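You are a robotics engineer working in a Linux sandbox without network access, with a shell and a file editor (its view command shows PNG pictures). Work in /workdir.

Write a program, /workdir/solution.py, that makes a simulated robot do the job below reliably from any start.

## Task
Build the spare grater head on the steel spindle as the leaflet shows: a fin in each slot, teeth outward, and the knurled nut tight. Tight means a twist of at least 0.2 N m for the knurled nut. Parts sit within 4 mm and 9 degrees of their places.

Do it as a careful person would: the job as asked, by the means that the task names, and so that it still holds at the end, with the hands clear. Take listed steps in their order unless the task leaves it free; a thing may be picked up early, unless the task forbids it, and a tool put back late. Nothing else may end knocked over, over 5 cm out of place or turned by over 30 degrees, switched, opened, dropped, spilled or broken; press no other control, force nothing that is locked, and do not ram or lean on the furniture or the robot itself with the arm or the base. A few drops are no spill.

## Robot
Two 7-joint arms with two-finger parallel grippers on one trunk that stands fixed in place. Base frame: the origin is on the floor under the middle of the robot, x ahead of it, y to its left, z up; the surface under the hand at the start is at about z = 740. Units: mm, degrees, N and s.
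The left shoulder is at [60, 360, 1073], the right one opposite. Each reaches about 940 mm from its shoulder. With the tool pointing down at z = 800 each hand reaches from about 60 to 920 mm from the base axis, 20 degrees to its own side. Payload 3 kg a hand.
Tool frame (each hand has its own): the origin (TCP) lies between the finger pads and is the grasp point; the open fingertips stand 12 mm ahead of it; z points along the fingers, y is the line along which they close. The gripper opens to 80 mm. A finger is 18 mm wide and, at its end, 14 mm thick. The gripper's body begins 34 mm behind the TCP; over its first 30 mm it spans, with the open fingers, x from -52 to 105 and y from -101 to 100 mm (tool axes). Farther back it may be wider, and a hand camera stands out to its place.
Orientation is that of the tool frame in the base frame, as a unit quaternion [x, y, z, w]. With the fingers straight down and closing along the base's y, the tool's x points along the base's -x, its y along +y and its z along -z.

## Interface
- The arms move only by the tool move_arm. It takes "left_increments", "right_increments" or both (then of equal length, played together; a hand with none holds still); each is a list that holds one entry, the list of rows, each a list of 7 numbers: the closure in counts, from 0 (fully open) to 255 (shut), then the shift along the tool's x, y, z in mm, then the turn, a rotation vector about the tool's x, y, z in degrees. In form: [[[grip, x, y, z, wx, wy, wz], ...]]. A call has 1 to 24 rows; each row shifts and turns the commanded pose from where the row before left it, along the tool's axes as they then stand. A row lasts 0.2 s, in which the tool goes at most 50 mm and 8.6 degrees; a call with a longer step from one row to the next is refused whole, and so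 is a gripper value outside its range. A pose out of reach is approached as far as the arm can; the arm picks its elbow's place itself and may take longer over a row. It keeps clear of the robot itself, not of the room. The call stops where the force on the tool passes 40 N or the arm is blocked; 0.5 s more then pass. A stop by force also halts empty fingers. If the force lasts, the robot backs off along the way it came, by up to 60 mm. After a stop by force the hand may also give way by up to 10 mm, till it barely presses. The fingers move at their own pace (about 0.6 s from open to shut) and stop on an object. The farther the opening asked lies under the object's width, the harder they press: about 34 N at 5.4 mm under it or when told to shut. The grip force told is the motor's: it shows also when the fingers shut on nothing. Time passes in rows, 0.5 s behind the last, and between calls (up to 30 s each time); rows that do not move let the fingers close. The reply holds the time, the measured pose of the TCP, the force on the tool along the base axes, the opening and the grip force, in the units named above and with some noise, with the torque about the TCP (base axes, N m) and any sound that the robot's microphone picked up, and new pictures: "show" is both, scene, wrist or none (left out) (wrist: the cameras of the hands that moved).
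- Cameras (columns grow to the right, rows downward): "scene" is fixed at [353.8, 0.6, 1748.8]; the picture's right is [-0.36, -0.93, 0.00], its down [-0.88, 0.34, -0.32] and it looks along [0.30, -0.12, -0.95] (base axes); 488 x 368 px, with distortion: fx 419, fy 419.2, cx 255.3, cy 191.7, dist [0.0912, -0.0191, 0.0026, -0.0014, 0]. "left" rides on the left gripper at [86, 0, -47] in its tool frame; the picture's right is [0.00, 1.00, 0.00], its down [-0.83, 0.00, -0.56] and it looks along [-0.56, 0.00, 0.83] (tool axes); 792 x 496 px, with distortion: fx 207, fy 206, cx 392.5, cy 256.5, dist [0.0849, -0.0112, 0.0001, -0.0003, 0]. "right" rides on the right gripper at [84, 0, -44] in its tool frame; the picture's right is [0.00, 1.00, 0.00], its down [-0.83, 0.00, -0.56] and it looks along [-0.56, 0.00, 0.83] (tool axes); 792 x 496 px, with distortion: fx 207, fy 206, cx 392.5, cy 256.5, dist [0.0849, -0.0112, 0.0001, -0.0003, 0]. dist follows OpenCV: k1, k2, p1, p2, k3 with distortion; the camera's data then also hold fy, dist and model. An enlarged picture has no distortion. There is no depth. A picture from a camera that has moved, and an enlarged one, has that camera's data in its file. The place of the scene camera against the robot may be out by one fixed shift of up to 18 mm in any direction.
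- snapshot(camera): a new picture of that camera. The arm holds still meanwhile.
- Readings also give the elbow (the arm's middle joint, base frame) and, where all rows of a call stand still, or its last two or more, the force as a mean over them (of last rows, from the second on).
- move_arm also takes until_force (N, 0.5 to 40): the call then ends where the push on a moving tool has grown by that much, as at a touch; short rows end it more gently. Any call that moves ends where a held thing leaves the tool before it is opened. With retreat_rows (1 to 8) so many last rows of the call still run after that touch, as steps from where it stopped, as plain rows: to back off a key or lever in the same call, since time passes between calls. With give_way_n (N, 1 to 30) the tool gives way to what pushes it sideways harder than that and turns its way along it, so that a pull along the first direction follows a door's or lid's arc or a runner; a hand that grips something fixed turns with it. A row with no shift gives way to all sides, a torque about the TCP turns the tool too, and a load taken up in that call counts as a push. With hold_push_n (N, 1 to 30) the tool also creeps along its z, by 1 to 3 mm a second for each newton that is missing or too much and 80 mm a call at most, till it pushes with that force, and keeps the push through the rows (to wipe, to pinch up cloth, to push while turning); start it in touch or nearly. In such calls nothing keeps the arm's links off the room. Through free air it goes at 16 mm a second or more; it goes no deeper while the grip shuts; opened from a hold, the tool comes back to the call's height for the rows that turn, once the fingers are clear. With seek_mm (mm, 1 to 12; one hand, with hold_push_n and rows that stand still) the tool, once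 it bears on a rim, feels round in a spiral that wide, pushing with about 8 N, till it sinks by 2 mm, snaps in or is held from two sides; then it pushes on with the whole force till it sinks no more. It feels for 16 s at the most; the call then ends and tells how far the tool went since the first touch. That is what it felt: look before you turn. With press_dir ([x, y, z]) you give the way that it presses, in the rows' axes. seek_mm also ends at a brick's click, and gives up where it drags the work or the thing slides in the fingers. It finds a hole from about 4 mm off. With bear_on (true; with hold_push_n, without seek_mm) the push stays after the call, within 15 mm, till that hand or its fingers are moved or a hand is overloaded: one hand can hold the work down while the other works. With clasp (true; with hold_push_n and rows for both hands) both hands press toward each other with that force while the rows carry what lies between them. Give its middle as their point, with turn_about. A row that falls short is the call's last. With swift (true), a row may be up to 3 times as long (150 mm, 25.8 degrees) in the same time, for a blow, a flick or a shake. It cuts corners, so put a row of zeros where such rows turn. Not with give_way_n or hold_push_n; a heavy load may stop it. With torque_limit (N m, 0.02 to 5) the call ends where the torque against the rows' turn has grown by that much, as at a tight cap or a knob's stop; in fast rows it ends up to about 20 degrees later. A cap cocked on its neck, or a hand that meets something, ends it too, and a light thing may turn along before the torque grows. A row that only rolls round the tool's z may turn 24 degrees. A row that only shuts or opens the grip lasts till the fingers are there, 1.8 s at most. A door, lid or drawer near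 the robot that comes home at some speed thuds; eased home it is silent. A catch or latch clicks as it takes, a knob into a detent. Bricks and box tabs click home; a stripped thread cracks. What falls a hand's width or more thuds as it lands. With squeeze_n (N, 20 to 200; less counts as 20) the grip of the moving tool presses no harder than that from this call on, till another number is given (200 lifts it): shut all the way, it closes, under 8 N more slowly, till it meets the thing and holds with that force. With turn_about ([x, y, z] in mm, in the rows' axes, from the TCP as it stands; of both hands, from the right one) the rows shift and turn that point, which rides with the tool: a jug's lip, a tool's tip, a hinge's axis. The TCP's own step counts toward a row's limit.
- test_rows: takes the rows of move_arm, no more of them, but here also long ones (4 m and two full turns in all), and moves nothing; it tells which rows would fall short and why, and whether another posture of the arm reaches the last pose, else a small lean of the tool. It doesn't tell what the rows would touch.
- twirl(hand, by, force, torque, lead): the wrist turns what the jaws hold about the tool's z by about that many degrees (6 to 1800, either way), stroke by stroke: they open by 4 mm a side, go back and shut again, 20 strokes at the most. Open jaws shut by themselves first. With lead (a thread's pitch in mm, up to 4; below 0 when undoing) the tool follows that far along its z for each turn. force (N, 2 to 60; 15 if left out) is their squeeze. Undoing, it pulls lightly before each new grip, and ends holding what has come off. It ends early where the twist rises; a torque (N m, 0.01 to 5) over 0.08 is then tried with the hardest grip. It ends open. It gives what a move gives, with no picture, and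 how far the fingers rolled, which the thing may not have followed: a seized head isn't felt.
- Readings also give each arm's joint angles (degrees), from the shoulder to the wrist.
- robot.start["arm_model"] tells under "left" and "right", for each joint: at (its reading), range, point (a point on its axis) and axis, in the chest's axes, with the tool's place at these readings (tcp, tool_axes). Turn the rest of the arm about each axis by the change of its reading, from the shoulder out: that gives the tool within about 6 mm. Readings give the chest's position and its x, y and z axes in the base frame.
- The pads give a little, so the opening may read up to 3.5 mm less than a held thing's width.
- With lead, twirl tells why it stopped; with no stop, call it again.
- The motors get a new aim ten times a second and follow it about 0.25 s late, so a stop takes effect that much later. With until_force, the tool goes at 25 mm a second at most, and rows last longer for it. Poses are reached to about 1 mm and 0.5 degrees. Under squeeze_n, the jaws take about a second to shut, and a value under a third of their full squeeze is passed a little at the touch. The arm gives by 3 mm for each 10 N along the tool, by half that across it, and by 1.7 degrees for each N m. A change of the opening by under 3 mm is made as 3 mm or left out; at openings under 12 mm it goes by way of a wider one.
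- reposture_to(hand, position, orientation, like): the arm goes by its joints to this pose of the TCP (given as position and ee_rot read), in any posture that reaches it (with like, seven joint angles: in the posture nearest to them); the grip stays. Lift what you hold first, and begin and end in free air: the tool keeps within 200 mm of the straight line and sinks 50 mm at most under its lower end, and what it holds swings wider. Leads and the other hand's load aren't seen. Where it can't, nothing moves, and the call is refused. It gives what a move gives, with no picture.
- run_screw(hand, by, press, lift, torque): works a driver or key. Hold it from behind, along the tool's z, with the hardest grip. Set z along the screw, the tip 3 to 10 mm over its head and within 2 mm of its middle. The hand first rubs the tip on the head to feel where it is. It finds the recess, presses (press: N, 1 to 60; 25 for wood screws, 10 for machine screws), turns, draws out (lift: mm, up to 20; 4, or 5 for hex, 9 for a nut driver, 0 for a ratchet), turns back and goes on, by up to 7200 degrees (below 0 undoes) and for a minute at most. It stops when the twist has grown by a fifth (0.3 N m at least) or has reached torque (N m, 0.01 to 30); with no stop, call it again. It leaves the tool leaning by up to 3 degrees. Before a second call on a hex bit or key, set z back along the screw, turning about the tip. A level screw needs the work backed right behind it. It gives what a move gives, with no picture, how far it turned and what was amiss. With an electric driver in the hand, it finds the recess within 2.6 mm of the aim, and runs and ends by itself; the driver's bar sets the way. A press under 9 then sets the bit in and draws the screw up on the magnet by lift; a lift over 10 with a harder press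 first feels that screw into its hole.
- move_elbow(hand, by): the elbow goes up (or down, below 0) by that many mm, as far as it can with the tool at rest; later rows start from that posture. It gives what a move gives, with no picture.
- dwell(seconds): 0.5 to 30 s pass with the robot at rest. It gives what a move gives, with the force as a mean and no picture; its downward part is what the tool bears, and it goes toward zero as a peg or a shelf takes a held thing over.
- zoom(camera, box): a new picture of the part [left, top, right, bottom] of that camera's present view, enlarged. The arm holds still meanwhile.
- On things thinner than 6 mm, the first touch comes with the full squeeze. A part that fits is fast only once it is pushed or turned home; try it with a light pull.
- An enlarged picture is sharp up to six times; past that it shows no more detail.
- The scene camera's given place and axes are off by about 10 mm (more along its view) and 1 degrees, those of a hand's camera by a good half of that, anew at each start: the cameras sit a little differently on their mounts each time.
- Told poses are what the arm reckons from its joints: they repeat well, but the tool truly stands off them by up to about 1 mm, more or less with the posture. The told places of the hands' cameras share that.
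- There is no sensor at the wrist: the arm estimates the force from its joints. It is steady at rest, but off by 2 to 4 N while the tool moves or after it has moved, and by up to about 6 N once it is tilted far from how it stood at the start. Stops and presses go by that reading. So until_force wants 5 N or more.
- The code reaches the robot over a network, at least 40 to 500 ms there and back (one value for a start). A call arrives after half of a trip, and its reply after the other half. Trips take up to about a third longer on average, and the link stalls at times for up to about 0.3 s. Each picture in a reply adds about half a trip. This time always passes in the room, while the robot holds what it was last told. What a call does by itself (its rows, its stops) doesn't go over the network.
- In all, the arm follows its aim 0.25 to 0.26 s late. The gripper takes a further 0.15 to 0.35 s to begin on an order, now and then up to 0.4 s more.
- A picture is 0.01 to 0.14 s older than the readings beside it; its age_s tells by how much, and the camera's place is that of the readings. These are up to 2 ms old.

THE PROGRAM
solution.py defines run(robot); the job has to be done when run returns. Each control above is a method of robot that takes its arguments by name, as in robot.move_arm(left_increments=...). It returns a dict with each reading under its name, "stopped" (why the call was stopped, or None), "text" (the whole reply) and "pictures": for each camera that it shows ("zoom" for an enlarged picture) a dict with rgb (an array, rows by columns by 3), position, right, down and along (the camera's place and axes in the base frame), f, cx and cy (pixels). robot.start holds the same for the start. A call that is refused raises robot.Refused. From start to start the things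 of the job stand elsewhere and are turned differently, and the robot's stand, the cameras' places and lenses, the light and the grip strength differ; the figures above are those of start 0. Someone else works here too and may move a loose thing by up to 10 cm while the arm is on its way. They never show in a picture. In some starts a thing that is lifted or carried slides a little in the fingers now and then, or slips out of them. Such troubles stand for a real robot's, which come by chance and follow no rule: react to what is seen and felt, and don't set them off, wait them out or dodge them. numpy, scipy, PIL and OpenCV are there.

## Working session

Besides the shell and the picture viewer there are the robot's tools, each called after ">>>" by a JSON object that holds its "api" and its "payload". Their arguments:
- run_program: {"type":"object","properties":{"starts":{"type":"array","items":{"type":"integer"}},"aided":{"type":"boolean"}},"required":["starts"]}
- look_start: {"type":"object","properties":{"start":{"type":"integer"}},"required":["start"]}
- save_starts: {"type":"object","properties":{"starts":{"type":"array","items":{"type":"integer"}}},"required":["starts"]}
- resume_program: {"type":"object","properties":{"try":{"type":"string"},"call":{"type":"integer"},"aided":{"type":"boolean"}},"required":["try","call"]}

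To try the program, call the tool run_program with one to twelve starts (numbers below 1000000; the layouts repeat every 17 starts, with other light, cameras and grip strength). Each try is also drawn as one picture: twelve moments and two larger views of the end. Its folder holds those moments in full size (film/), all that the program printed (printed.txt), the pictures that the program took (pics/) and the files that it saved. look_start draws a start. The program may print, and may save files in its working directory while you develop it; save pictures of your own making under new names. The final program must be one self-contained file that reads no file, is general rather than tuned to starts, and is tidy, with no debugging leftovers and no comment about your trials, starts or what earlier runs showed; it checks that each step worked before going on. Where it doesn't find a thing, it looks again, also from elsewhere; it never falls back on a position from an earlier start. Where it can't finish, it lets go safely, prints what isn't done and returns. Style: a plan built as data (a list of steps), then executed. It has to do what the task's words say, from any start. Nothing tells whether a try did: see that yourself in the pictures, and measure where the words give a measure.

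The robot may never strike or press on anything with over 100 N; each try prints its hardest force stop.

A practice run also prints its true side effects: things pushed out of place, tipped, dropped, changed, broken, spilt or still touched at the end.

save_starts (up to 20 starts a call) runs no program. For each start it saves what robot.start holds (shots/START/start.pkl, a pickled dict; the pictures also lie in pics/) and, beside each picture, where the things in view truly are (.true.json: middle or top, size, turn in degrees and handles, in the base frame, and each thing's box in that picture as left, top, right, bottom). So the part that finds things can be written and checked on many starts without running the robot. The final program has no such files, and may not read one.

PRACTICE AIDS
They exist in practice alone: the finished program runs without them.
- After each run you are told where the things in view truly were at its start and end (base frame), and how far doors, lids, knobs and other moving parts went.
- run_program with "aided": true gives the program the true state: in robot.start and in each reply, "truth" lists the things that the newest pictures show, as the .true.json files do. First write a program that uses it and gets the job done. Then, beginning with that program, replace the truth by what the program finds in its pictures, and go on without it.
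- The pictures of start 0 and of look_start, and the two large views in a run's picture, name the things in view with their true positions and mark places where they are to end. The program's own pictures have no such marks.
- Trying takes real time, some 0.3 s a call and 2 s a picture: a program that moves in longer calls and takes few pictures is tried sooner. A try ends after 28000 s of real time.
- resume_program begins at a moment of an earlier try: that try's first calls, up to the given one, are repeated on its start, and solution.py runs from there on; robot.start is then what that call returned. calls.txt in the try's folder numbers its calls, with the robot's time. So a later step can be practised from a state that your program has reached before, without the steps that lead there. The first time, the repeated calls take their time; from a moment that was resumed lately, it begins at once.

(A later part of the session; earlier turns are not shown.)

View /workdir/tmp/m.png

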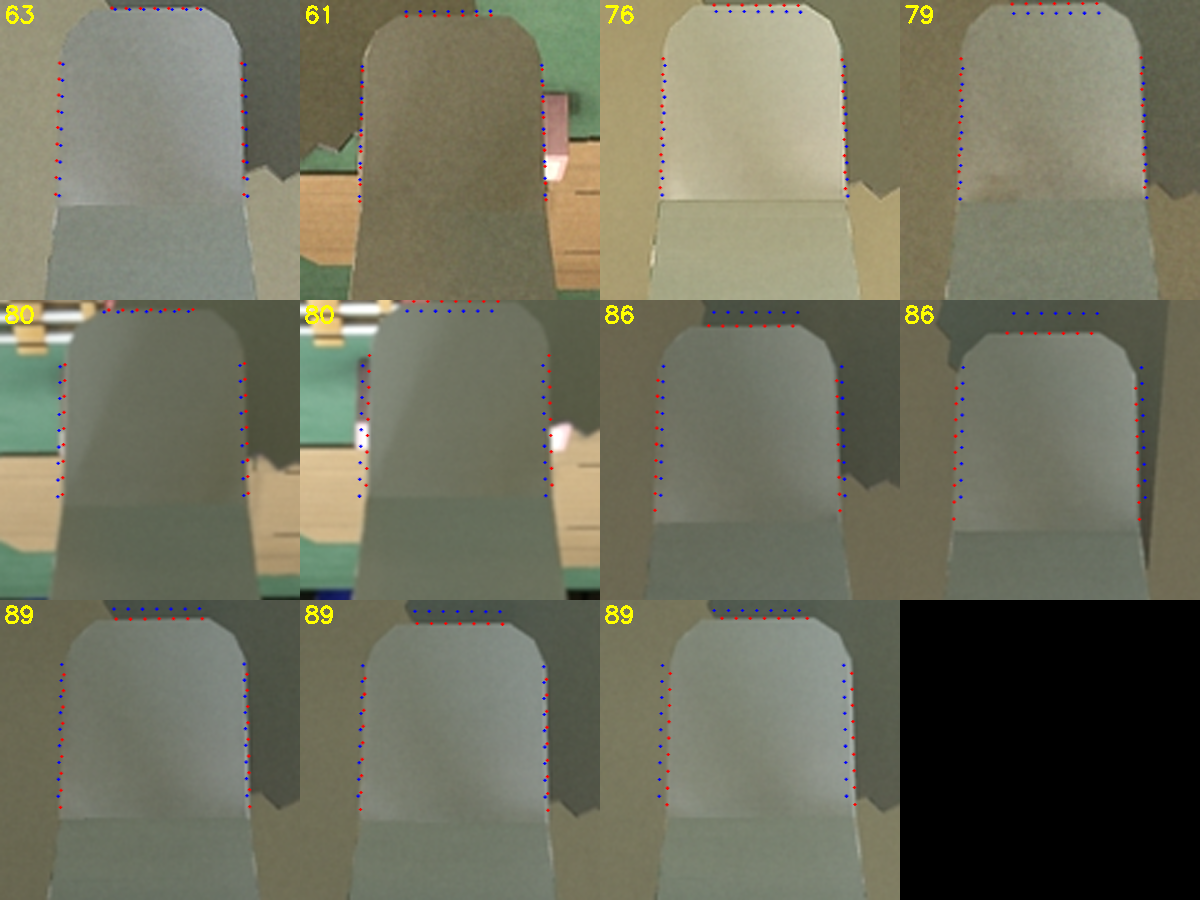

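```bash
cd /workdir; md5sum solution.py dev/final_052.py; diff -r dev/src dev/src_051 && echo same; wc -l dev/src/*; cat dev/src/j_fins.py
```

```text
a695761132cb92bc075d6bb286eb039e  solution.py
a695761132cb92bc075d6bb286eb039e  dev/final_052.py
same
    93 dev/src/a_geometry.py
   282 dev/src/b_hand.py
   151 dev/src/c_shapes.py
   115 dev/src/d_fit.py
   172 dev/src/e_map.py
   174 dev/src/f_bench.py
   153 dev/src/g_cell.py
   212 dev/src/h_look.py
   323 dev/src/i_parts.py
   304 dev/src/j_fins.py
    79 dev/src/k_job.py
  2058 total
# ---------------------------------------------------------------- the fins

def lying_fin(middle, yaw, roll, pitch=0.0):
    """A fin with its length along a yaw; at a roll of 0 or 180 it lies flat."""
    return frame(middle, yaw, 90 + pitch) @ frame(yaw=90 + roll) @ frame(-FIN_MIDDLE)


class FinWork(Handling):
    # the tool's yaw less the fin's, and its lean
    GRIPS = ((180, 0), (180, 3), (0, 0), (180, 6), (180, 9), (0, -3), (0, -6), (0, -9), (180, -6))
    OFFSETS = ((0.4, 0), (-0.9, 0), (1.7, 0), (0.4, -0.8), (0.4, 0.8), (3, 0), (-2.2, 0), (1.7, -0.8), (1.7, 0.8),
               (-0.9, -0.8), (-0.9, 0.8))
    LIES = ((0, 0, 0.8), (0, 0, 14.8), (90, 0, 13), (0, 20, 8), (0, -20, 8), (30, 0, 8), (-30, 0, 8))    # roll, pitch, height
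    # a point of the fin, the tool's yaw less that of the fin's length, and the width; only the first allows a hand-over
    PINCHES = ((12.9, 21, 0, 25.8), (12.9, 28, 180, 25.8), (3, 28, 90, 56), (3, 28, -90, 56))
    MEETING = (470.0, 0, 1000)

    @staticmethod
    def fin_ways(hand, place, grip, lifts, opening, **more):
        """The fingers on the outer top of a fin that stands upright."""
        turn, lean = grip
        point = carry(place, (21.5, 0, 41 + abs(lean) / 2))
        for yaw in hand.yaws(point, 360, yaw_of(place) + turn):
            yield Way(hand, [np.r_[point + [0, 0, lift], yaw, lean] for lift in lifts], finger_points(opening, 0), **more)

    def holder_ways(self, hand, grip):
        places = {fin: self.bench.place_of('holder') @ HOLDER_SLOTS[fin] for fin in self.bench.fins}
        return [way for fin, place in places.items() for way in self.fin_ways(
            hand, place, grip, (75, 25, 0), 14, thing=fin, rank=1000 * self.bench.balks[fin] - hand.outward * place[1, 3])]

    def take_fin(self, angle):
        """Takes a fin from the holder so that it can go into this slot of the hub.  Gives no hand if that fin is gone."""
        heights, slot = self.bench.heights(['fins']), self.bench.hub @ frame(yaw=angle) @ FIN_IN_HUB
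        ways = [way for hand in self.hands for rank, grip in enumerate(self.GRIPS)
                if any(self.clearance(way, heights) for way in self.holder_ways(hand, grip))
                for way in self.fin_ways(hand, slot, grip, (50, 0), 8, rank=rank + (hand.side == 'left') / 2, thing=grip)]
        for way in ways:
            way.rank += 1000 * max(0, way.strain - 0.993)
        way = self.choose(ways, self.bench.heights(['spindle']), 'the slot')
        hand, grip = way.hand, way.thing
        way = self.choose(self.holder_ways(hand, grip), heights, 'a fin')
        holder, fin = self.bench.place_of('holder'), way.thing
        hand.jaws(14)
        views = self.look_along(way, carry(holder @ HOLDER_SLOTS[fin], lattice((-22, -35, -4), (36, 35, 58), 200)))
        for view in views: keep('find fin', view, guess=holder, fin=fin)  #DEV
        holder, share = measure(views, Holder(fin), holder, [4, 4, 0.7, 0, 0, 1.5], hunt=50)
        place, fin_share = measure(views, Fin(11), holder @ HOLDER_SLOTS[fin], [0.4, 0.4, 0.2, 0, 0, 0.3], hunt=0)
        log('fin', fin, holder[:3, 3], yaw_of(holder), share, (inverse(holder @ HOLDER_SLOTS[fin]) @ place)[:3, 3], fin_share)  #DEV
        if fin_share < 0.35 and fin in self.bench.lifted:
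            self.bench.fins.remove(fin)
            return None
        self.bench.balks[fin] += 1
        if share < 0.35:
            raise Trouble('the fin holder is not where it was')
        self.bench.places['holder'] = holder
        hand.settle(next(self.fin_ways(hand, place, grip, (23,), 14)).poses[0])
        if not hand.sink(23, shift=4):
            raise Trouble('the fingers met something on their way to a fin')
        self.bench.lifted.add(fin)
        self.shut_on(hand, Hold.of(fin, hand.tool, place, FIN_BULK), 1.5, 0.9)
        self.bench.balks[fin] = 0
        hand.rise(14, shift=5)
        return hand

    @staticmethod
    def over_slot(hand, slot, lift, offset=(0, 0)):
        """The pose that has the held fin so far above its place in a slot."""
        yaw = min(hand.yaws(slot[:3, 3], 360, yaw_of(slot) - hand.hold.numbers[4]), default=None)
        if yaw is None:
            raise NoWay('the wrist does not turn far enough for the slot')
        return hand.hold.pose(carry(slot, (*offset, lift)), yaw)

    def plant_fin(self, hand, base, shape, slot, region):
        """Puts the held fin into a slot of the hub or of the holder.  Gives the frame of that base as it was seen."""
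        hold = hand.hold
        views = self.look_along(Way(hand, [self.over_slot(hand, base @ slot, lift) for lift in (50, 20)], None), region)
        for view in views: keep('base for fin', view, guess=base, slot=slot, hold=hold.numbers)  #DEV
        base, share = measure(views, shape, base, [1.5, 1.5, 0.7, 0, 0, 2], hunt=30)
        log('base', base[:3, 3], yaw_of(base), share)  #DEV
        if share < 0.1:
            raise Trouble('the slot is not where it was')
        lift = 17
        for offset in self.OFFSETS:
            hand.settle(self.over_slot(hand, base @ slot, lift, offset), hold.numbers[:3])
            hand.sink(lift + 1, shift=1.5)
            depth = (inverse(base @ slot) @ hand.tool @ hold.frame)[2, 3]
            log('down', np.array(offset), (inverse(base @ slot) @ hand.tool @ hold.frame)[:3, 3], bool(hand.reading['stopped']), hand.reading[hand.side + '_wrist_force'])  #DEV
            if depth < 7:
                hand.release(8)
                hand.rise(25, shift=10)
                return base
            lift = max(depth, 10) + 2
            hand.rise(lift - depth)
            if depth > 13.5:
                break
        raise Trouble('the fin does not go into its slot')

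    def look_at_fin(self, hand):
        """The other hand's camera sees from the side how a fin sits in the fingers.  One that has slid needs a new grasp."""
        viewer, hold = self.other(hand), hand.hold
        eye = np.add(self.MEETING, (0, 265 * viewer.outward, 55))
        self.travel(hand, np.array([*self.MEETING, 0, 0]))
        viewer.jaws(80)
        self.follow(viewer, [pose_for(eye, viewer.mount[:3, 3], -90 * viewer.outward, -15)])
        view = viewer.zoom(around(hand.tool, 45, 65, -25))
        keep('side', view, hold=hold.numbers, held=hand.tool)  #DEV
        self.follow(viewer, [self.WAITING[viewer.side]])

        def scene(numbers):
            return [(view, Fin(0), inverse(view.camera) @ hand.tool @ Hold.frame_for(numbers))]

        guesses = [Hold.of(None, frame(pitch=turn), hold.frame, FIN_BULK).numbers for turn in range(-45, 46, 5)]
        fits = [fit(scene, guess, [10, 0.3, 10, 8, 0.3], hunt=120) for guess in guesses]
        numbers, share = max(fits, key=lambda found: found[1])
        log('side', hold.numbers, numbers - hold.numbers, share)  #DEV
        if (share < 0.35 or abs(numbers - hold.numbers).max() > 2.5) and hold.thing in self.bench.fins:
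            self.bench.fins.remove(hold.thing)
        if share < 0.35:
            self.set_down(hand)
            raise Trouble('the fin does not sit right in the fingers')
        hold.numbers = numbers

    def insert_fin(self, angle):
        hand = self.busy_hand()
        if hand and hand.hold.thing not in ('flat fin', 'offered fin'):
            self.look_at_fin(hand)
        while not hand or hand.hold.thing not in self.bench.fins:
            if hand or not self.bench.fins:
                self.return_fin(hand)
            hand = self.take_fin(angle)
        fin, hub = hand.hold.thing, self.bench.hub
        self.bench.hub = self.plant_fin(hand, hub, HUB_SHAPE, frame(yaw=angle) @ FIN_IN_HUB, around(hub, 29, 15))
        self.bench.fins.remove(fin)

    def is_filled(self, angle):
        """Sees whether a fin stands in a slot: from above, its rim shows as a grey or a sharp stripe on the hub's blue edge."""
        view = self.look_down(44, 100)
        keep('seat fin', view, guess=self.bench.hub, angle=angle)  #DEV
        hub, _ = measure([view], HUB_SHAPE, self.bench.hub, [1.5, 1.5, 0.5, 0, 0, 1.5], hunt=20)
        along, across = np.meshgrid(np.arange(21, 26.6, 0.5), np.arange(-5, 5.1, 0.25), indexing='ij')
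        rgb = colours_at(view, carry(hub @ frame(yaw=angle), np.dstack([along, across, np.full(along.shape, 14)])))
        blueness, shade = np.diff(chroma(rgb))[..., 0], np.sqrt(255.0 * rgb[-5:])
        grey = np.median(blueness.min(1)) < 0.4 * np.median(blueness)
        sharp = np.median(np.linalg.norm(shade[:, 4:] - shade[:, :-4], axis=2).max(1)) > 45
        log('seat fin', grey, sharp)  #DEV
        if grey or sharp:
            self.bench.filled.append(angle)
        return grey or sharp

    # ------------------------------------------------------------ a fin that was dropped

    def fin_near(self, point):
        """The frame of a fin that lies or stands near a point of the table, if there is one."""
        guesses = [lying_fin(point + [0, 0, height], yaw, face + roll, pitch)
                   for roll, pitch, height in self.LIES for face in (0, 180) for yaw in range(0, 360, 8)]
        place, share = best_of(self.look_at(point), Fin(0), guesses)
        log('stray', point, carry(place, FIN_MIDDLE), bearing(place[:3, 2]), 'tilt', np.degrees(np.arccos(abs(place[2, 1]))), share)  #DEV
        return place if share > 0.6 and carry(place, FIN_MIDDLE)[2] > self.bench.table - 5 else None

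    def find_strays(self):
        """Looks for all fins that are neither in the holder nor in the hub."""
        bench = self.bench
        self.survey()
        for point in bench.news([bench.place_of('holder')[:3, 3], *self.losses()])[:6]:
            with suppress(Trouble):
                place = self.fin_near(point)
                if place is not None and all(np.linalg.norm(place - known) > 8 for known in bench.strays):
                    bench.strays.append(place)
            if len(bench.strays) + len(bench.filled) == len(SLOT_ANGLES):
                break
        if not bench.strays:
            raise Trouble('a fin is not to be seen')
        bench.map_clutter()

    def pinch_ways(self, place, pinches):
        return [self.pinch_way(hand, carry(place, (u, 0, v)) - [0, 0, 1], yaw, width, rank)
                for rank, (u, v, turn, width) in enumerate(pinches) for hand in self.hands
                for yaw in hand.yaws(place[:3, 3], 360, bearing(place[:3, 2]) + turn)]

    def pinch_room(self, place, heights):
        """The room for the pinch that allows a hand-over."""
        return max((self.clearance(way, heights) for way in self.pinch_ways(place, self.PINCHES[:1])), default=0)

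    def draw_out(self, place):
        """Drags a fin so that it ends flat and in the open.  Gives the point where it should be then.

        One that stands is tipped over sideways; one that leans is drawn by its low end, so that its prop stays.
        """
        heights, middle, bulk = self.bench.heights(), carry(place, FIN_MIDDLE), carry(place, FIN_BULK)
        stands, below = abs(place[2, 1]) < 0.7, np.r_[middle[:2], self.bench.table]

        def merit(shift):
            sideways = abs(place[:3, 1] @ shift) / np.linalg.norm(shift)
            return 5 * self.pinch_room(lying_fin(below + shift, bearing(place[:3, 2]), 0), heights) + 100 * stands * sideways

        tops = np.vstack([low_side(bulk), sorted(carry(place, FIN_FACE), key=lambda point: point[2])]) + [0, 0, 3]
        shift = self.drag([np.r_[middle[:2], bulk[:, 2].max()]] if stands else tops, bulk, merit)
        return below + (15 * shift / np.linalg.norm(shift) if stands else shift)

    def lift_flat_fin(self, place):
        """Pinches a flat fin for a hand-over.  Where there is no room for that, lays it in the open and gives that point."""
        heights = self.bench.heights()
        plan = self.choose(self.pinch_ways(place, self.PINCHES), heights, 'the dropped fin')
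        place = lying_fin(carry(place, FIN_MIDDLE), bearing(place[:3, 2]), 180 * (place[2, 1] < 0))
        plan.hand.jaws(plan.thing + 8)
        views = self.look_along(plan, around(frame(carry(place, FIN_MIDDLE)), 36, 0))
        for view in views: keep('flat fin', view, guess=place)  #DEV
        place, share = measure(views, Fin(0), place, [3, 3, 3, 0, 3, 0])
        log('flat fin', carry(place, FIN_MIDDLE), bearing(place[:3, 2]), share, 'pinch', plan.rank)  #DEV
        way = next((way for way in self.pinch_ways(place, self.PINCHES) if way.hand is plan.hand and way.rank == plan.rank), None)
        if share < 0.4 or not way:
            raise Trouble('the dropped fin is not where it was')
        if not way.rank:
            return self.pinch(way, 'offered fin', place, FIN_BULK)
        under = frame(carry(place, FIN_MIDDLE) - [0, 0, 1], bearing(place[:3, 2]))
        self.pinch(way, 'flat fin', under, carry(inverse(under) @ place, FIN_BULK))
        return self.set_down(way.hand, lambda there: self.pinch_room(there @ inverse(under) @ place, heights) >= 10)[:3, 3]

    def pinch_stray(self, place):
        for _ in range(5):
            try:
                if abs(place[2, 1]) < 0.98:
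                    raise NoWay('the dropped fin does not lie flat')
                point = self.lift_flat_fin(place)
            except NoWay:
                if self.busy_hand():
                    raise
                point = self.draw_out(place)
            if self.busy_hand():
                return self.busy_hand()
            place = self.fin_near(point)
            if place is None:
                break
        raise Trouble('the dropped fin did not come to lie in the open')

    def hand_over(self, giver):
        """The hand that has a fin by its edges holds it upright, and the other takes it by its faces from above."""
        taker, level = self.other(giver), np.array([*self.MEETING, -90 * giver.outward, 0])
        self.travel(giver, level)
        taker.jaws(24)
        try:
            giver.go(level - [0, 0, 0, 0, 90])
            place = giver.tool @ giver.hold.frame
            view = giver.zoom(around(place, 30, 58))
            keep('offered', view, guess=place)  #DEV
            guess = place  #DEV
            place, share = measure([view], Fin(0), place, [1, 0.5, 3, 3, 3, 1], hunt=40)
            log('offered', (inverse(guess) @ place)[:3].ravel(), share, giver.joints)  #DEV
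            if share < 0.35:
                giver.lose()
                raise Trouble('the fin is no longer in the fingertips')
            views, yaw = [], wrap(yaw_of(place), 180)
            for aside, lift in ((45, 75), (45, 35), (0, 35)):
                taker.go(np.r_[carry(place, (21.5, 0, 46 + lift)) + [0, aside * taker.outward, 0], yaw, 0])
                if lift < 50:
                    views.append(taker.zoom(around(place, 30, 60, 25)))
                    keep('taking', views[-1], guess=place)  #DEV
            guess = place  #DEV
            place, share = measure(views, Fin(33), place, [1.5, 1.5, 1.5, 1, 1, 1])
            log('taking', (inverse(guess) @ place)[:3].ravel(), share)  #DEV
            if share < 0.2:
                raise Trouble('the other hand does not see the fin')
            taker.jaws(12)
            taker.settle(np.r_[carry(place, (21.5, 0, 46)) + [0, 0, 26], wrap(yaw_of(place), 180), 0], within=0.4)
            if not taker.sink(26, shift=3):
                raise Trouble('the fingers met something on their way to the fin')
            self.shut_on(taker, Hold.of('fin', taker.tool, place, FIN_BULK), 1.5, 0.9)
            giver.release(44)
            giver.go(giver.pose + [0, 25 * giver.outward, 0, 0, 0])
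        finally:
            home = self.WAITING[taker.side]
            for hand, pose in ((taker, raised(taker.pose, home[2] - taker.pose[2])), (taker, home), (giver, level)):
                hand.resync()
                hand.go(pose)
        return taker

    def return_fin(self, hand=None):
        """Brings a fin that was dropped back into the holder."""
        if hand and hand.hold.thing == 'flat fin':
            self.set_down(hand)
        if not self.busy_hand():
            self.find_strays()
            hand = self.pinch_stray(self.bench.strays.pop(0))
        if hand.hold.thing == 'offered fin':
            hand = self.hand_over(hand)
        holder, ways = self.bench.place_of('holder'), []
        empty = [fin for fin in range(len(HOLDER_SLOTS)) if fin not in self.bench.fins]
        for fin in empty:
            slot = holder @ HOLDER_SLOTS[fin]
            with suppress(NoWay):
                ways.append(Way(hand, [self.over_slot(hand, slot, lift) for lift in (50, 14)],
                                np.vstack([finger_points(8, 0), hand.hold.points]), abs(slot[1, 3]), fin))
        try:
            fin = self.choose(ways, self.bench.heights(), 'the fin holder').thing
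        except NoWay:
            self.set_down(hand)
            raise
        shape = Holder(open_slots=[other for other in empty if other != fin])
        region = carry(holder @ HOLDER_SLOTS[fin], lattice((-22, -48, 0), (36, 48, 10), 200))
        self.bench.places['holder'] = self.plant_fin(hand, holder, shape, HOLDER_SLOTS[fin], region)
        self.bench.fins.append(fin)
        self.bench.lifted.add(fin)
```

```bash
cd /workdir; cat dev/src/k_job.py; ls runs | tail -30
```

```text
# ---------------------------------------------------------------- the plan

class Job(PartWork, FinWork):
    TRIES = 12

    def withdraw(self):
        for hand in self.hands:
            self.park(hand)

    def recover(self):
        for hand in self.hands:
            hand.resync()
            log('recover', hand.side, hand.pose, hand.opening, hand.hold is not None)  #DEV
            keep('recover', hand.snapshot())  #DEV
            self.straighten(hand)
        if not self.busy_hand() and self.bench.surveys:
            self.survey()

    def carry_out(self, step):
        """Does a step till its check says that it worked.  Tells whether it did."""
        for attempt in range(self.TRIES):
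            self.retrying = attempt > 0
            try:
                if self.retrying:
                    self.recover()
                    if step.check and not self.busy_hand() and step.check(self, *step.arguments):
                        return True
                step.action(self, *step.arguments)
                if not step.check or step.check(self, *step.arguments):
                    return True
                raise Trouble('the check did not show it done')
            except (Trouble, self.robot.Refused) as trouble:
                print(f'Could not {step.name}: {trouble}.')
                log(f'TROUBLE {step.name}: {trouble}.')  #DEV
        return False

    def give_up(self):
        """Puts down what is held and takes the hands away."""
        for hand in self.hands:
            with suppress(Trouble, self.robot.Refused):
                hand.resync()
                if hand.hold:
                    (self.put_aside if hand.hold.thing in PARTS else self.return_fin)(hand)
            with suppress(Trouble, self.robot.Refused):
                self.straighten(hand)
                self.park(hand)


@dataclass
class Step:
    name: str
    action: object
    check: object = None        # the actions without one raise Trouble where they fail
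    arguments: tuple = ()


PLAN = [Step('find the cameras', Job.find_cameras),
        Step('look over the table', Job.survey),
        Step('find the spindle', Job.find_spindle),
        Step('make room round the knurled nut', Job.make_room, None, (NUT,)),
        Step('make room round the nose cap', Job.make_room, None, (CAP,)),
        Step('put on the brass plate', Job.put_on, Job.is_on, (PLATE,)),
        Step('put on the slotted hub', Job.put_on, Job.is_on, (HUB,)),
        *(Step(f'put a fin in the slot at {angle} degrees', Job.insert_fin, Job.is_filled, (angle,)) for angle in SLOT_ANGLES),
        Step('put on the nose cap', Job.put_on, Job.is_on, (CAP,)),
        Step('put on the red washer', Job.put_on, Job.is_on, (WASHER,)),
        Step('screw the knurled nut tight', Job.screw_on, Job.is_on, (NUT,)),
        Step('take the hands away', Job.withdraw)]


def run(robot):
    job = Job(robot)
    for index, step in enumerate(PLAN):
        log('==', step.name)  #DEV
        if not job.carry_out(step):
            job.give_up()
            print('Not done:', '; '.join(left.name for left in PLAN[index:]))
            return
    print('The grater head is built.')
045_start69
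046_start63
047_start63
048_start63
049_start61
050_start62
051_start70
051_start71
051_start72
051_start73
051_start74
051_start75
051_start76
051_start77
051_start78
051_start79
051_start80
051_start81
052_start82
052_start83
052_start84
052_start85
052_start86
052_start87
052_start88
052_start89
052_start90
052_start91
052_start92
052_start93
```

```bash
cd /workdir; cat dev/t43.py; grep -n "lifted\|balks" dev/src/*.py; cat dev/src/h_look.py; cat runs/052_start93/printed.txt
```

```text
from replay import *
run='runs/052_start93'; job=calibrated(run)
holder0=job.bench.places['holder']; print(holder0[:3,3],yaw_of(holder0))
for side in ('right','left'):
    vs=[view(job,run,n,side,14) for n in (925,927)]; print(side,[v.tool[:3,3] for v in vs],yaw_of(vs[0].tool))
    fin=min(range(8),key=lambda f:np.linalg.norm((holder0@HOLDER_SLOTS[f])[:2,3]-[530,4]))
    holder,share=measure(vs,Holder(fin),holder0,[4,4,0.7,0,0,1.5],hunt=50)
    slot=holder@HOLDER_SLOTS[fin]
    print(' holder',fin,holder[:3,3],share)
    for sp,hunt in (([0.4,0.4,0.2,0,0,0.3],0),([0.4,0.4,0.2,2,0,1.5],0),([0.4,0.4,0.2,2,0,1.5],20)):
        place,fs=measure(vs,Fin(11),slot,sp,hunt=hunt); T=inverse(slot)@place
        print('  ',sp,hunt,T[:3,3],Rotation.from_matrix(T[:3,:3]).as_rotvec(degrees=True),fs)
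dev/src/f_bench.py:58:        self.lifted = set()         # the holder's slots whose fin may have been lost
dev/src/f_bench.py:59:        self.balks = Counter()      # the failed grasps at each of them
dev/src/h_look.py:185:            raise NoWay('a part cannot be lifted, and lies on something that would be dragged along')
dev/src/j_fins.py:29:            hand, place, grip, (75, 25, 0), 14, thing=fin, rank=1000 * self.bench.balks[fin] - hand.outward * place[1, 3])]
dev/src/j_fins.py:49:        if fin_share < 0.35 and fin in self.bench.lifted:
dev/src/j_fins.py:52:        self.bench.balks[fin] += 1
dev/src/j_fins.py:59:        self.bench.lifted.add(fin)
dev/src/j_fins.py:61:        self.bench.balks[fin] = 0
dev/src/j_fins.py:302:        self.bench.lifted.add(fin)
# ---------------------------------------------------------------- looking

def around(place, radius, top, bottom=0):
    return carry(place, lattice((-radius, -radius, bottom), (radius, radius, top), 200))


class Lookout(Cell):
    SURVEY = {'right': ((520, -260, 1080, 0, 20), (760, -220, 1080, 120, 25)),
              'left': ((520, 120, 1080, 0, 20), (760, 120, 1080, -120, 25))}

    def find_cameras(self):
        """Finds where each camera sits on its hand, from how it sees the finger pads."""
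        for hand in self.hands:
            self.park(hand)
            hand.posture = list(hand.joints)
        for hand in self.hands:
            views = []
            for opening in (24, 80):
                hand.jaws(opening)
                fingers = lattice((-14, -opening / 2 - 22, -14), (14, opening / 2 + 22, 18), 200)
                views.insert(0, hand.zoom(carry(hand.tool, fingers)))
                keep('pads', views[0])  #DEV

            def scene(numbers, count=2):
                return [(view, pads(view.opening), inverse(hand.told_mount @ nudge(numbers))) for view in views[:count]]

            start = max(([0, 0, depth, 0, 0, 0] for depth in range(-33, 34, 3)),
                        key=lambda numbers: Sight(*scene(numbers)[0]).hunt(110)[1])
            numbers, _ = fit(lambda numbers: scene(numbers, 1), start, [6, 6, 4, 0.3, 0.3, 0.3], hunt=110)
            numbers, share = fit(scene, numbers, [6, 6, 4, 0.4, 0.4, 0.4], hunt=20)
            log('pads', hand.side, numbers, share)  #DEV
            if share < 0.4:
                raise Trouble(f'the {hand.side} camera does not show the finger pads')
            hand.mount, hand.pad_views = hand.told_mount @ nudge(numbers), views

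    def survey(self):
        """Looks over the whole table from four places, other ones each time."""
        shift = 30 * heading(110 * self.bench.surveys) * (self.bench.surveys > 0)
        self.bench.surveys += 1
        views = []
        for hand in self.hands[::-1]:
            hand.jaws(80)
            for pose in self.SURVEY[hand.side]:
                self.travel(hand, np.add(pose, [*shift, 0, 0]))
                views.append(hand.snapshot())
                keep('survey', views[-1])  #DEV
        self.bench.read(views)
        log('survey', {getattr(k, 'name', k): np.round([*v[:3, 3], yaw_of(v)], 1).tolist() for k, v in self.bench.places.items()})  #DEV

    def find_spindle(self):
        """Looks at the spindle's stand from several sides, which also settles the cameras' places."""
        for hand in self.hands:
            stand = self.bench.place_of('stand')
            views = []
            for turn, lean, back in ((-65, 0, 222), (0, -8, 294), (65, 0, 222), (10, 0, 130)):
                ways = [Way(hand, [pose_for(stand[:3, 3] - back * heading(yaw) + [0, 0, 277], hand.mount[:3, 3], yaw, lean)],
                            finger_points(80, 80), rank)
                        for rank, yaw in enumerate(bearing(stand[:3, 3] - hand.shoulder) + np.linspace(turn, turn / 2, 4))]
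                with suppress(NoWay):
                    self.travel(hand, self.choose(ways, self.bench.heights(), "a view of the spindle's stand").poses[0])
                    views.append(hand.zoom(around(stand, 48, 32)))
                    keep('foot', views[-1])  #DEV

            def scene(numbers):
                mount = hand.mount @ nudge(numbers[:6])
                return ([(view, pads(view.opening), inverse(mount)) for view in hand.pad_views]
                        + [(view, STAND_SHAPE, inverse(view.tool @ mount) @ frame(numbers[6:9] + astray, numbers[9]))
                           for view, astray in zip(views, numbers[10:].reshape(-1, 3))])

            start = np.r_[np.zeros(6), stand[:3, 3], yaw_of(stand), np.zeros(3 * len(views))]
            numbers, share = fit(scene, start, np.r_[3, 3, 3, 0.7, 0.7, 0.7, 5, 5, 3, 3, np.full(3 * len(views), 0.4)], hunt=40)
            log('stand', hand.side, numbers[:10], share, len(views))  #DEV
            if share < 0.35 or len(views) < 2:
                del self.bench.places['stand']
                raise Trouble("the spindle's stand is not where it seemed to be")
            hand.mount = hand.mount @ nudge(numbers[:6])
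            self.bench.places['stand'] = frame(numbers[6:9], numbers[9])
            self.bench.table = numbers[8]

    def look_along(self, way, points):
        """Pictures of some points from the first two poses of a way."""
        self.travel(way.hand, way.poses[0])
        views = [way.hand.zoom(points)]
        for pose in way.poses[1:2]:
            way.hand.go(pose)
            views.append(way.hand.zoom(points))
        return views

    def look_from(self, eyes, points, what):
        """Pictures of some points from above.  eyes(yaw) lists sets of places for the camera, the best first."""
        middle = points.mean(0)
        ways = [Way(hand, [pose_for(eye, hand.mount[:3, 3], yaw, lean) for eye in places],
                    finger_points(80, 0), 500 * rank, sight=middle)
                for hand in self.hands for lean in (0, 12) for yaw in hand.yaws(middle, 20)
                for rank, places in enumerate(eyes(yaw))]
        for way in ways:
            way.rank += np.linalg.norm((way.poses[0] - way.hand.pose) * [1, 1, 1, 3, 3]) + 4000 * max(0, way.strain - 0.93)
        return self.look_along(self.choose(ways, self.bench.heights(), 'a view of ' + what), points)

    def look_down(self, radius, height):
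        """A picture from straight above the spindle, of a ring of this radius at this height."""
        eye = self.bench.on_spindle(TIP + 100)[:3, 3]
        return self.look_from(lambda yaw: [[eye]], carry(self.bench.on_spindle(height), disc(radius)), 'the spindle')[0]

    def look_at(self, point):
        """Two pictures of a place on the table, from above and a little to either side."""
        def eyes(yaw):
            return [carry(frame(point, yaw), [(-50, -35, height), (-50, 35, height)]) for height in (150, 190, 240)]

        views = self.look_from(eyes, carry(frame(point), disc(90)), 'the table')
        for view in views: keep('look at', view, guess=point)  #DEV
        return views


# ---------------------------------------------------------------- handling things that lie flat or askew

def low_side(bulk):
    """A point between a thing's middle and where it touches the table."""
    return 0.7 * bulk.mean(0) + 0.3 * bulk[bulk[:, 2] < bulk[:, 2].min() + 3].mean(0)


class Handling(Lookout):
    @staticmethod
    def shut_on(hand, hold, width, within):
        opening = hand.opening
        hand.jaws(0)
        log('shut', hand.opening, hand.reading[hand.side + '_gripper_force'], hold.numbers, hand.tool[:3, 3], hand.reading['clock'])  #DEV
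        if abs(hand.opening - width) > within:
            hand.jaws(opening)
            raise Trouble('the fingers did not shut on the part')
        hand.hold = hold

    def set_down(self, hand, suits=lambda place: True, first=()):
        """Puts what a hand holds on a free spot, as nearly upright as the hand can lean there.  Gives its frame."""
        hold, ways = hand.hold, []
        upright, fingers = hold.numbers[3], np.vstack([finger_points(80, 0), hold.points])
        leans = {np.clip(upright, -20 - more, 40 + more) for more in range(0, 21, 4)}
        for (rank, spot), lean in product([*((-100, spot) for spot in first), *enumerate(self.bench.free_spots())], leans):
            for yaw in hand.yaws(spot, 30):
                pose = hold.resting(spot, yaw, lean)
                way = Way(hand, [raised(pose, 14)], fingers, thing=tool_frame(pose) @ hold.frame)
                way.rank = rank + 10 * abs(lean - upright) + 100 * max(0, way.strain - 0.88) + abs(yaw - hand.pose[3]) / 40
                if hand.outline(pose)[:, 2].min() > self.bench.table + 2 and suits(way.thing):
                    ways.append(way)
        way = self.choose(ways, self.bench.heights(), 'a free place')
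        self.travel(hand, way.poses[0])
        hand.sink(18)
        hand.release(min(80, hand.opening + 16))
        hand.rise(40)
        return way.thing

    @staticmethod
    def pinch_way(hand, point, yaw, width, rank=0):
        """The fingertips down to just above this point of a flat thing's underside."""
        poses = [np.r_[point + [0, 0, FINGERTIP + lift], yaw, 0] for lift in (70, 30, 5)]
        return Way(hand, poses, finger_points(width + 8, width), rank, width, point)

    @staticmethod
    def pinch(way, thing, place, bulk):
        """Lifts a flat thing by its edges.  If the fingertips meet what it lies on, they press on that as they shut."""
        hand, width = way.hand, way.thing
        hand.settle(way.poses[-1], within=0.6)
        if hand.sink(11, shift=1):
            hand.jaws(width - 5, squeeze=20)
        else:
            hand.press()
            hand.ask(width - 5)
            hand.press(rows=8, squeeze_n=20)
        log('pinch', hand.opening, hand.reading[hand.side + '_gripper_force'], hand.tool[:3, 3], hand.reading['clock'])  #DEV
        if abs(hand.opening - width) < 2.7:
            gap = hand.tool[2, 3] - FINGERTIP - carry(place, bulk)[:, 2].min()
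            hand.hold = Hold.of(thing, hand.tool, frame((0, 0, gap * (abs(gap) < 3))) @ place, bulk)
        else:
            hand.jaws(width + 8)
        hand.rise(30, shift=5)
        if not hand.hold:
            raise Trouble('the fingertips did not catch the flat part')

    def drag(self, tops, bulk, merit=lambda shift: 0, without=()):
        """Presses the shut fingertips on one of these points of a thing, the first if it can, and draws it to more room.

        merit(shift) tells how much else speaks for a shift.  Gives the shift made.
        """
        if bulk[:, 2].min() > self.bench.table + 6 and np.linalg.norm((bulk.mean(0) - self.bench.on_spindle()[:3, 3])[:2]) > 70:
            raise NoWay('a part cannot be lifted, and lies on something that would be dragged along')
        room, heights, ways = self.bench.room(without), self.bench.heights(without), []
        touches = [Way(hand, [pose_for(top + [0, 0, lift], (-lean / 5, 0, FINGERTIP), yaw, lean) for lift in (10, 3)],
                       finger_points(0, 0), 6 * rank - lean, top) for rank, top in enumerate(tops)
                   for hand in self.hands for lean in (0, -15, -30) for yaw in hand.yaws(top, 15)]
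        touches = [touch for _, touch in self.rate(touches, heights)[:30]]
        for turn, length in product(range(0, 360, 30), (40, 80, 120)):
            shift = length * heading(turn)
            free = sum(min(20, room[cells_of(bulk + share * shift)].min()) for share in (0.3, 0.6, 1))
            rank = length / 10 - merit(shift) - free
            for touch in touches:
                middle, end = (touch.poses[1] + [*(share * shift), 0, 0] for share in (0.5, 1))
                poses = [*touch.poses, middle, raised(end, self.bench.table + 3 - touch.thing[2])]
                ways.append(Way(touch.hand, poses, touch.fingers, touch.rank + rank, shift))
        way = self.choose(ways, heights, 'draw a part out')
        hand = way.hand
        hand.jaws(0)
        self.travel(hand, way.poses[0])
        hand.sink(20, shift=1.5)
        log('drag', way.thing, hand.tool[:3, 3], tops[0])  #DEV
        hand.press(rows=3)
        hand.press(way.thing, rows=24)
        log('  dragged', hand.tool[:3, 3], hand.reading['stopped'])  #DEV
        hand.rise(30)
        hand.jaws(80)
        return way.thing


Could not put a fin in the slot at 0 degrees: what the right hand held has slipped out.
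Could not put a fin in the slot at 315 degrees: a fin is not to be seen.
Could not put a fin in the slot at 315 degrees: the fin is no longer in the fingertips.
Could not put a fin in the slot at 315 degrees: a fin is not to be seen.
Could not put a fin in the slot at 315 degrees: a fin is not to be seen.
Could not put a fin in the slot at 315 degrees: a fin is not to be seen.
Could not put a fin in the slot at 315 degrees: a fin is not to be seen.
Could not put a fin in the slot at 315 degrees: a fin is not to be seen.
Could not put a fin in the slot at 315 degrees: a fin is not to be seen.
Could not put a fin in the slot at 315 degrees: a fin is not to be seen.
Could not put a fin in the slot at 315 degrees: a fin is not to be seen.
Could not put a fin in the slot at 315 degrees: a fin is not to be seen.
Could not put a fin in the slot at 315 degrees: a fin is not to be seen.
Not done: put a fin in the slot at 315 degrees; put on the nose cap; put on the red washer; screw the knurled nut tight; take the hands away
```

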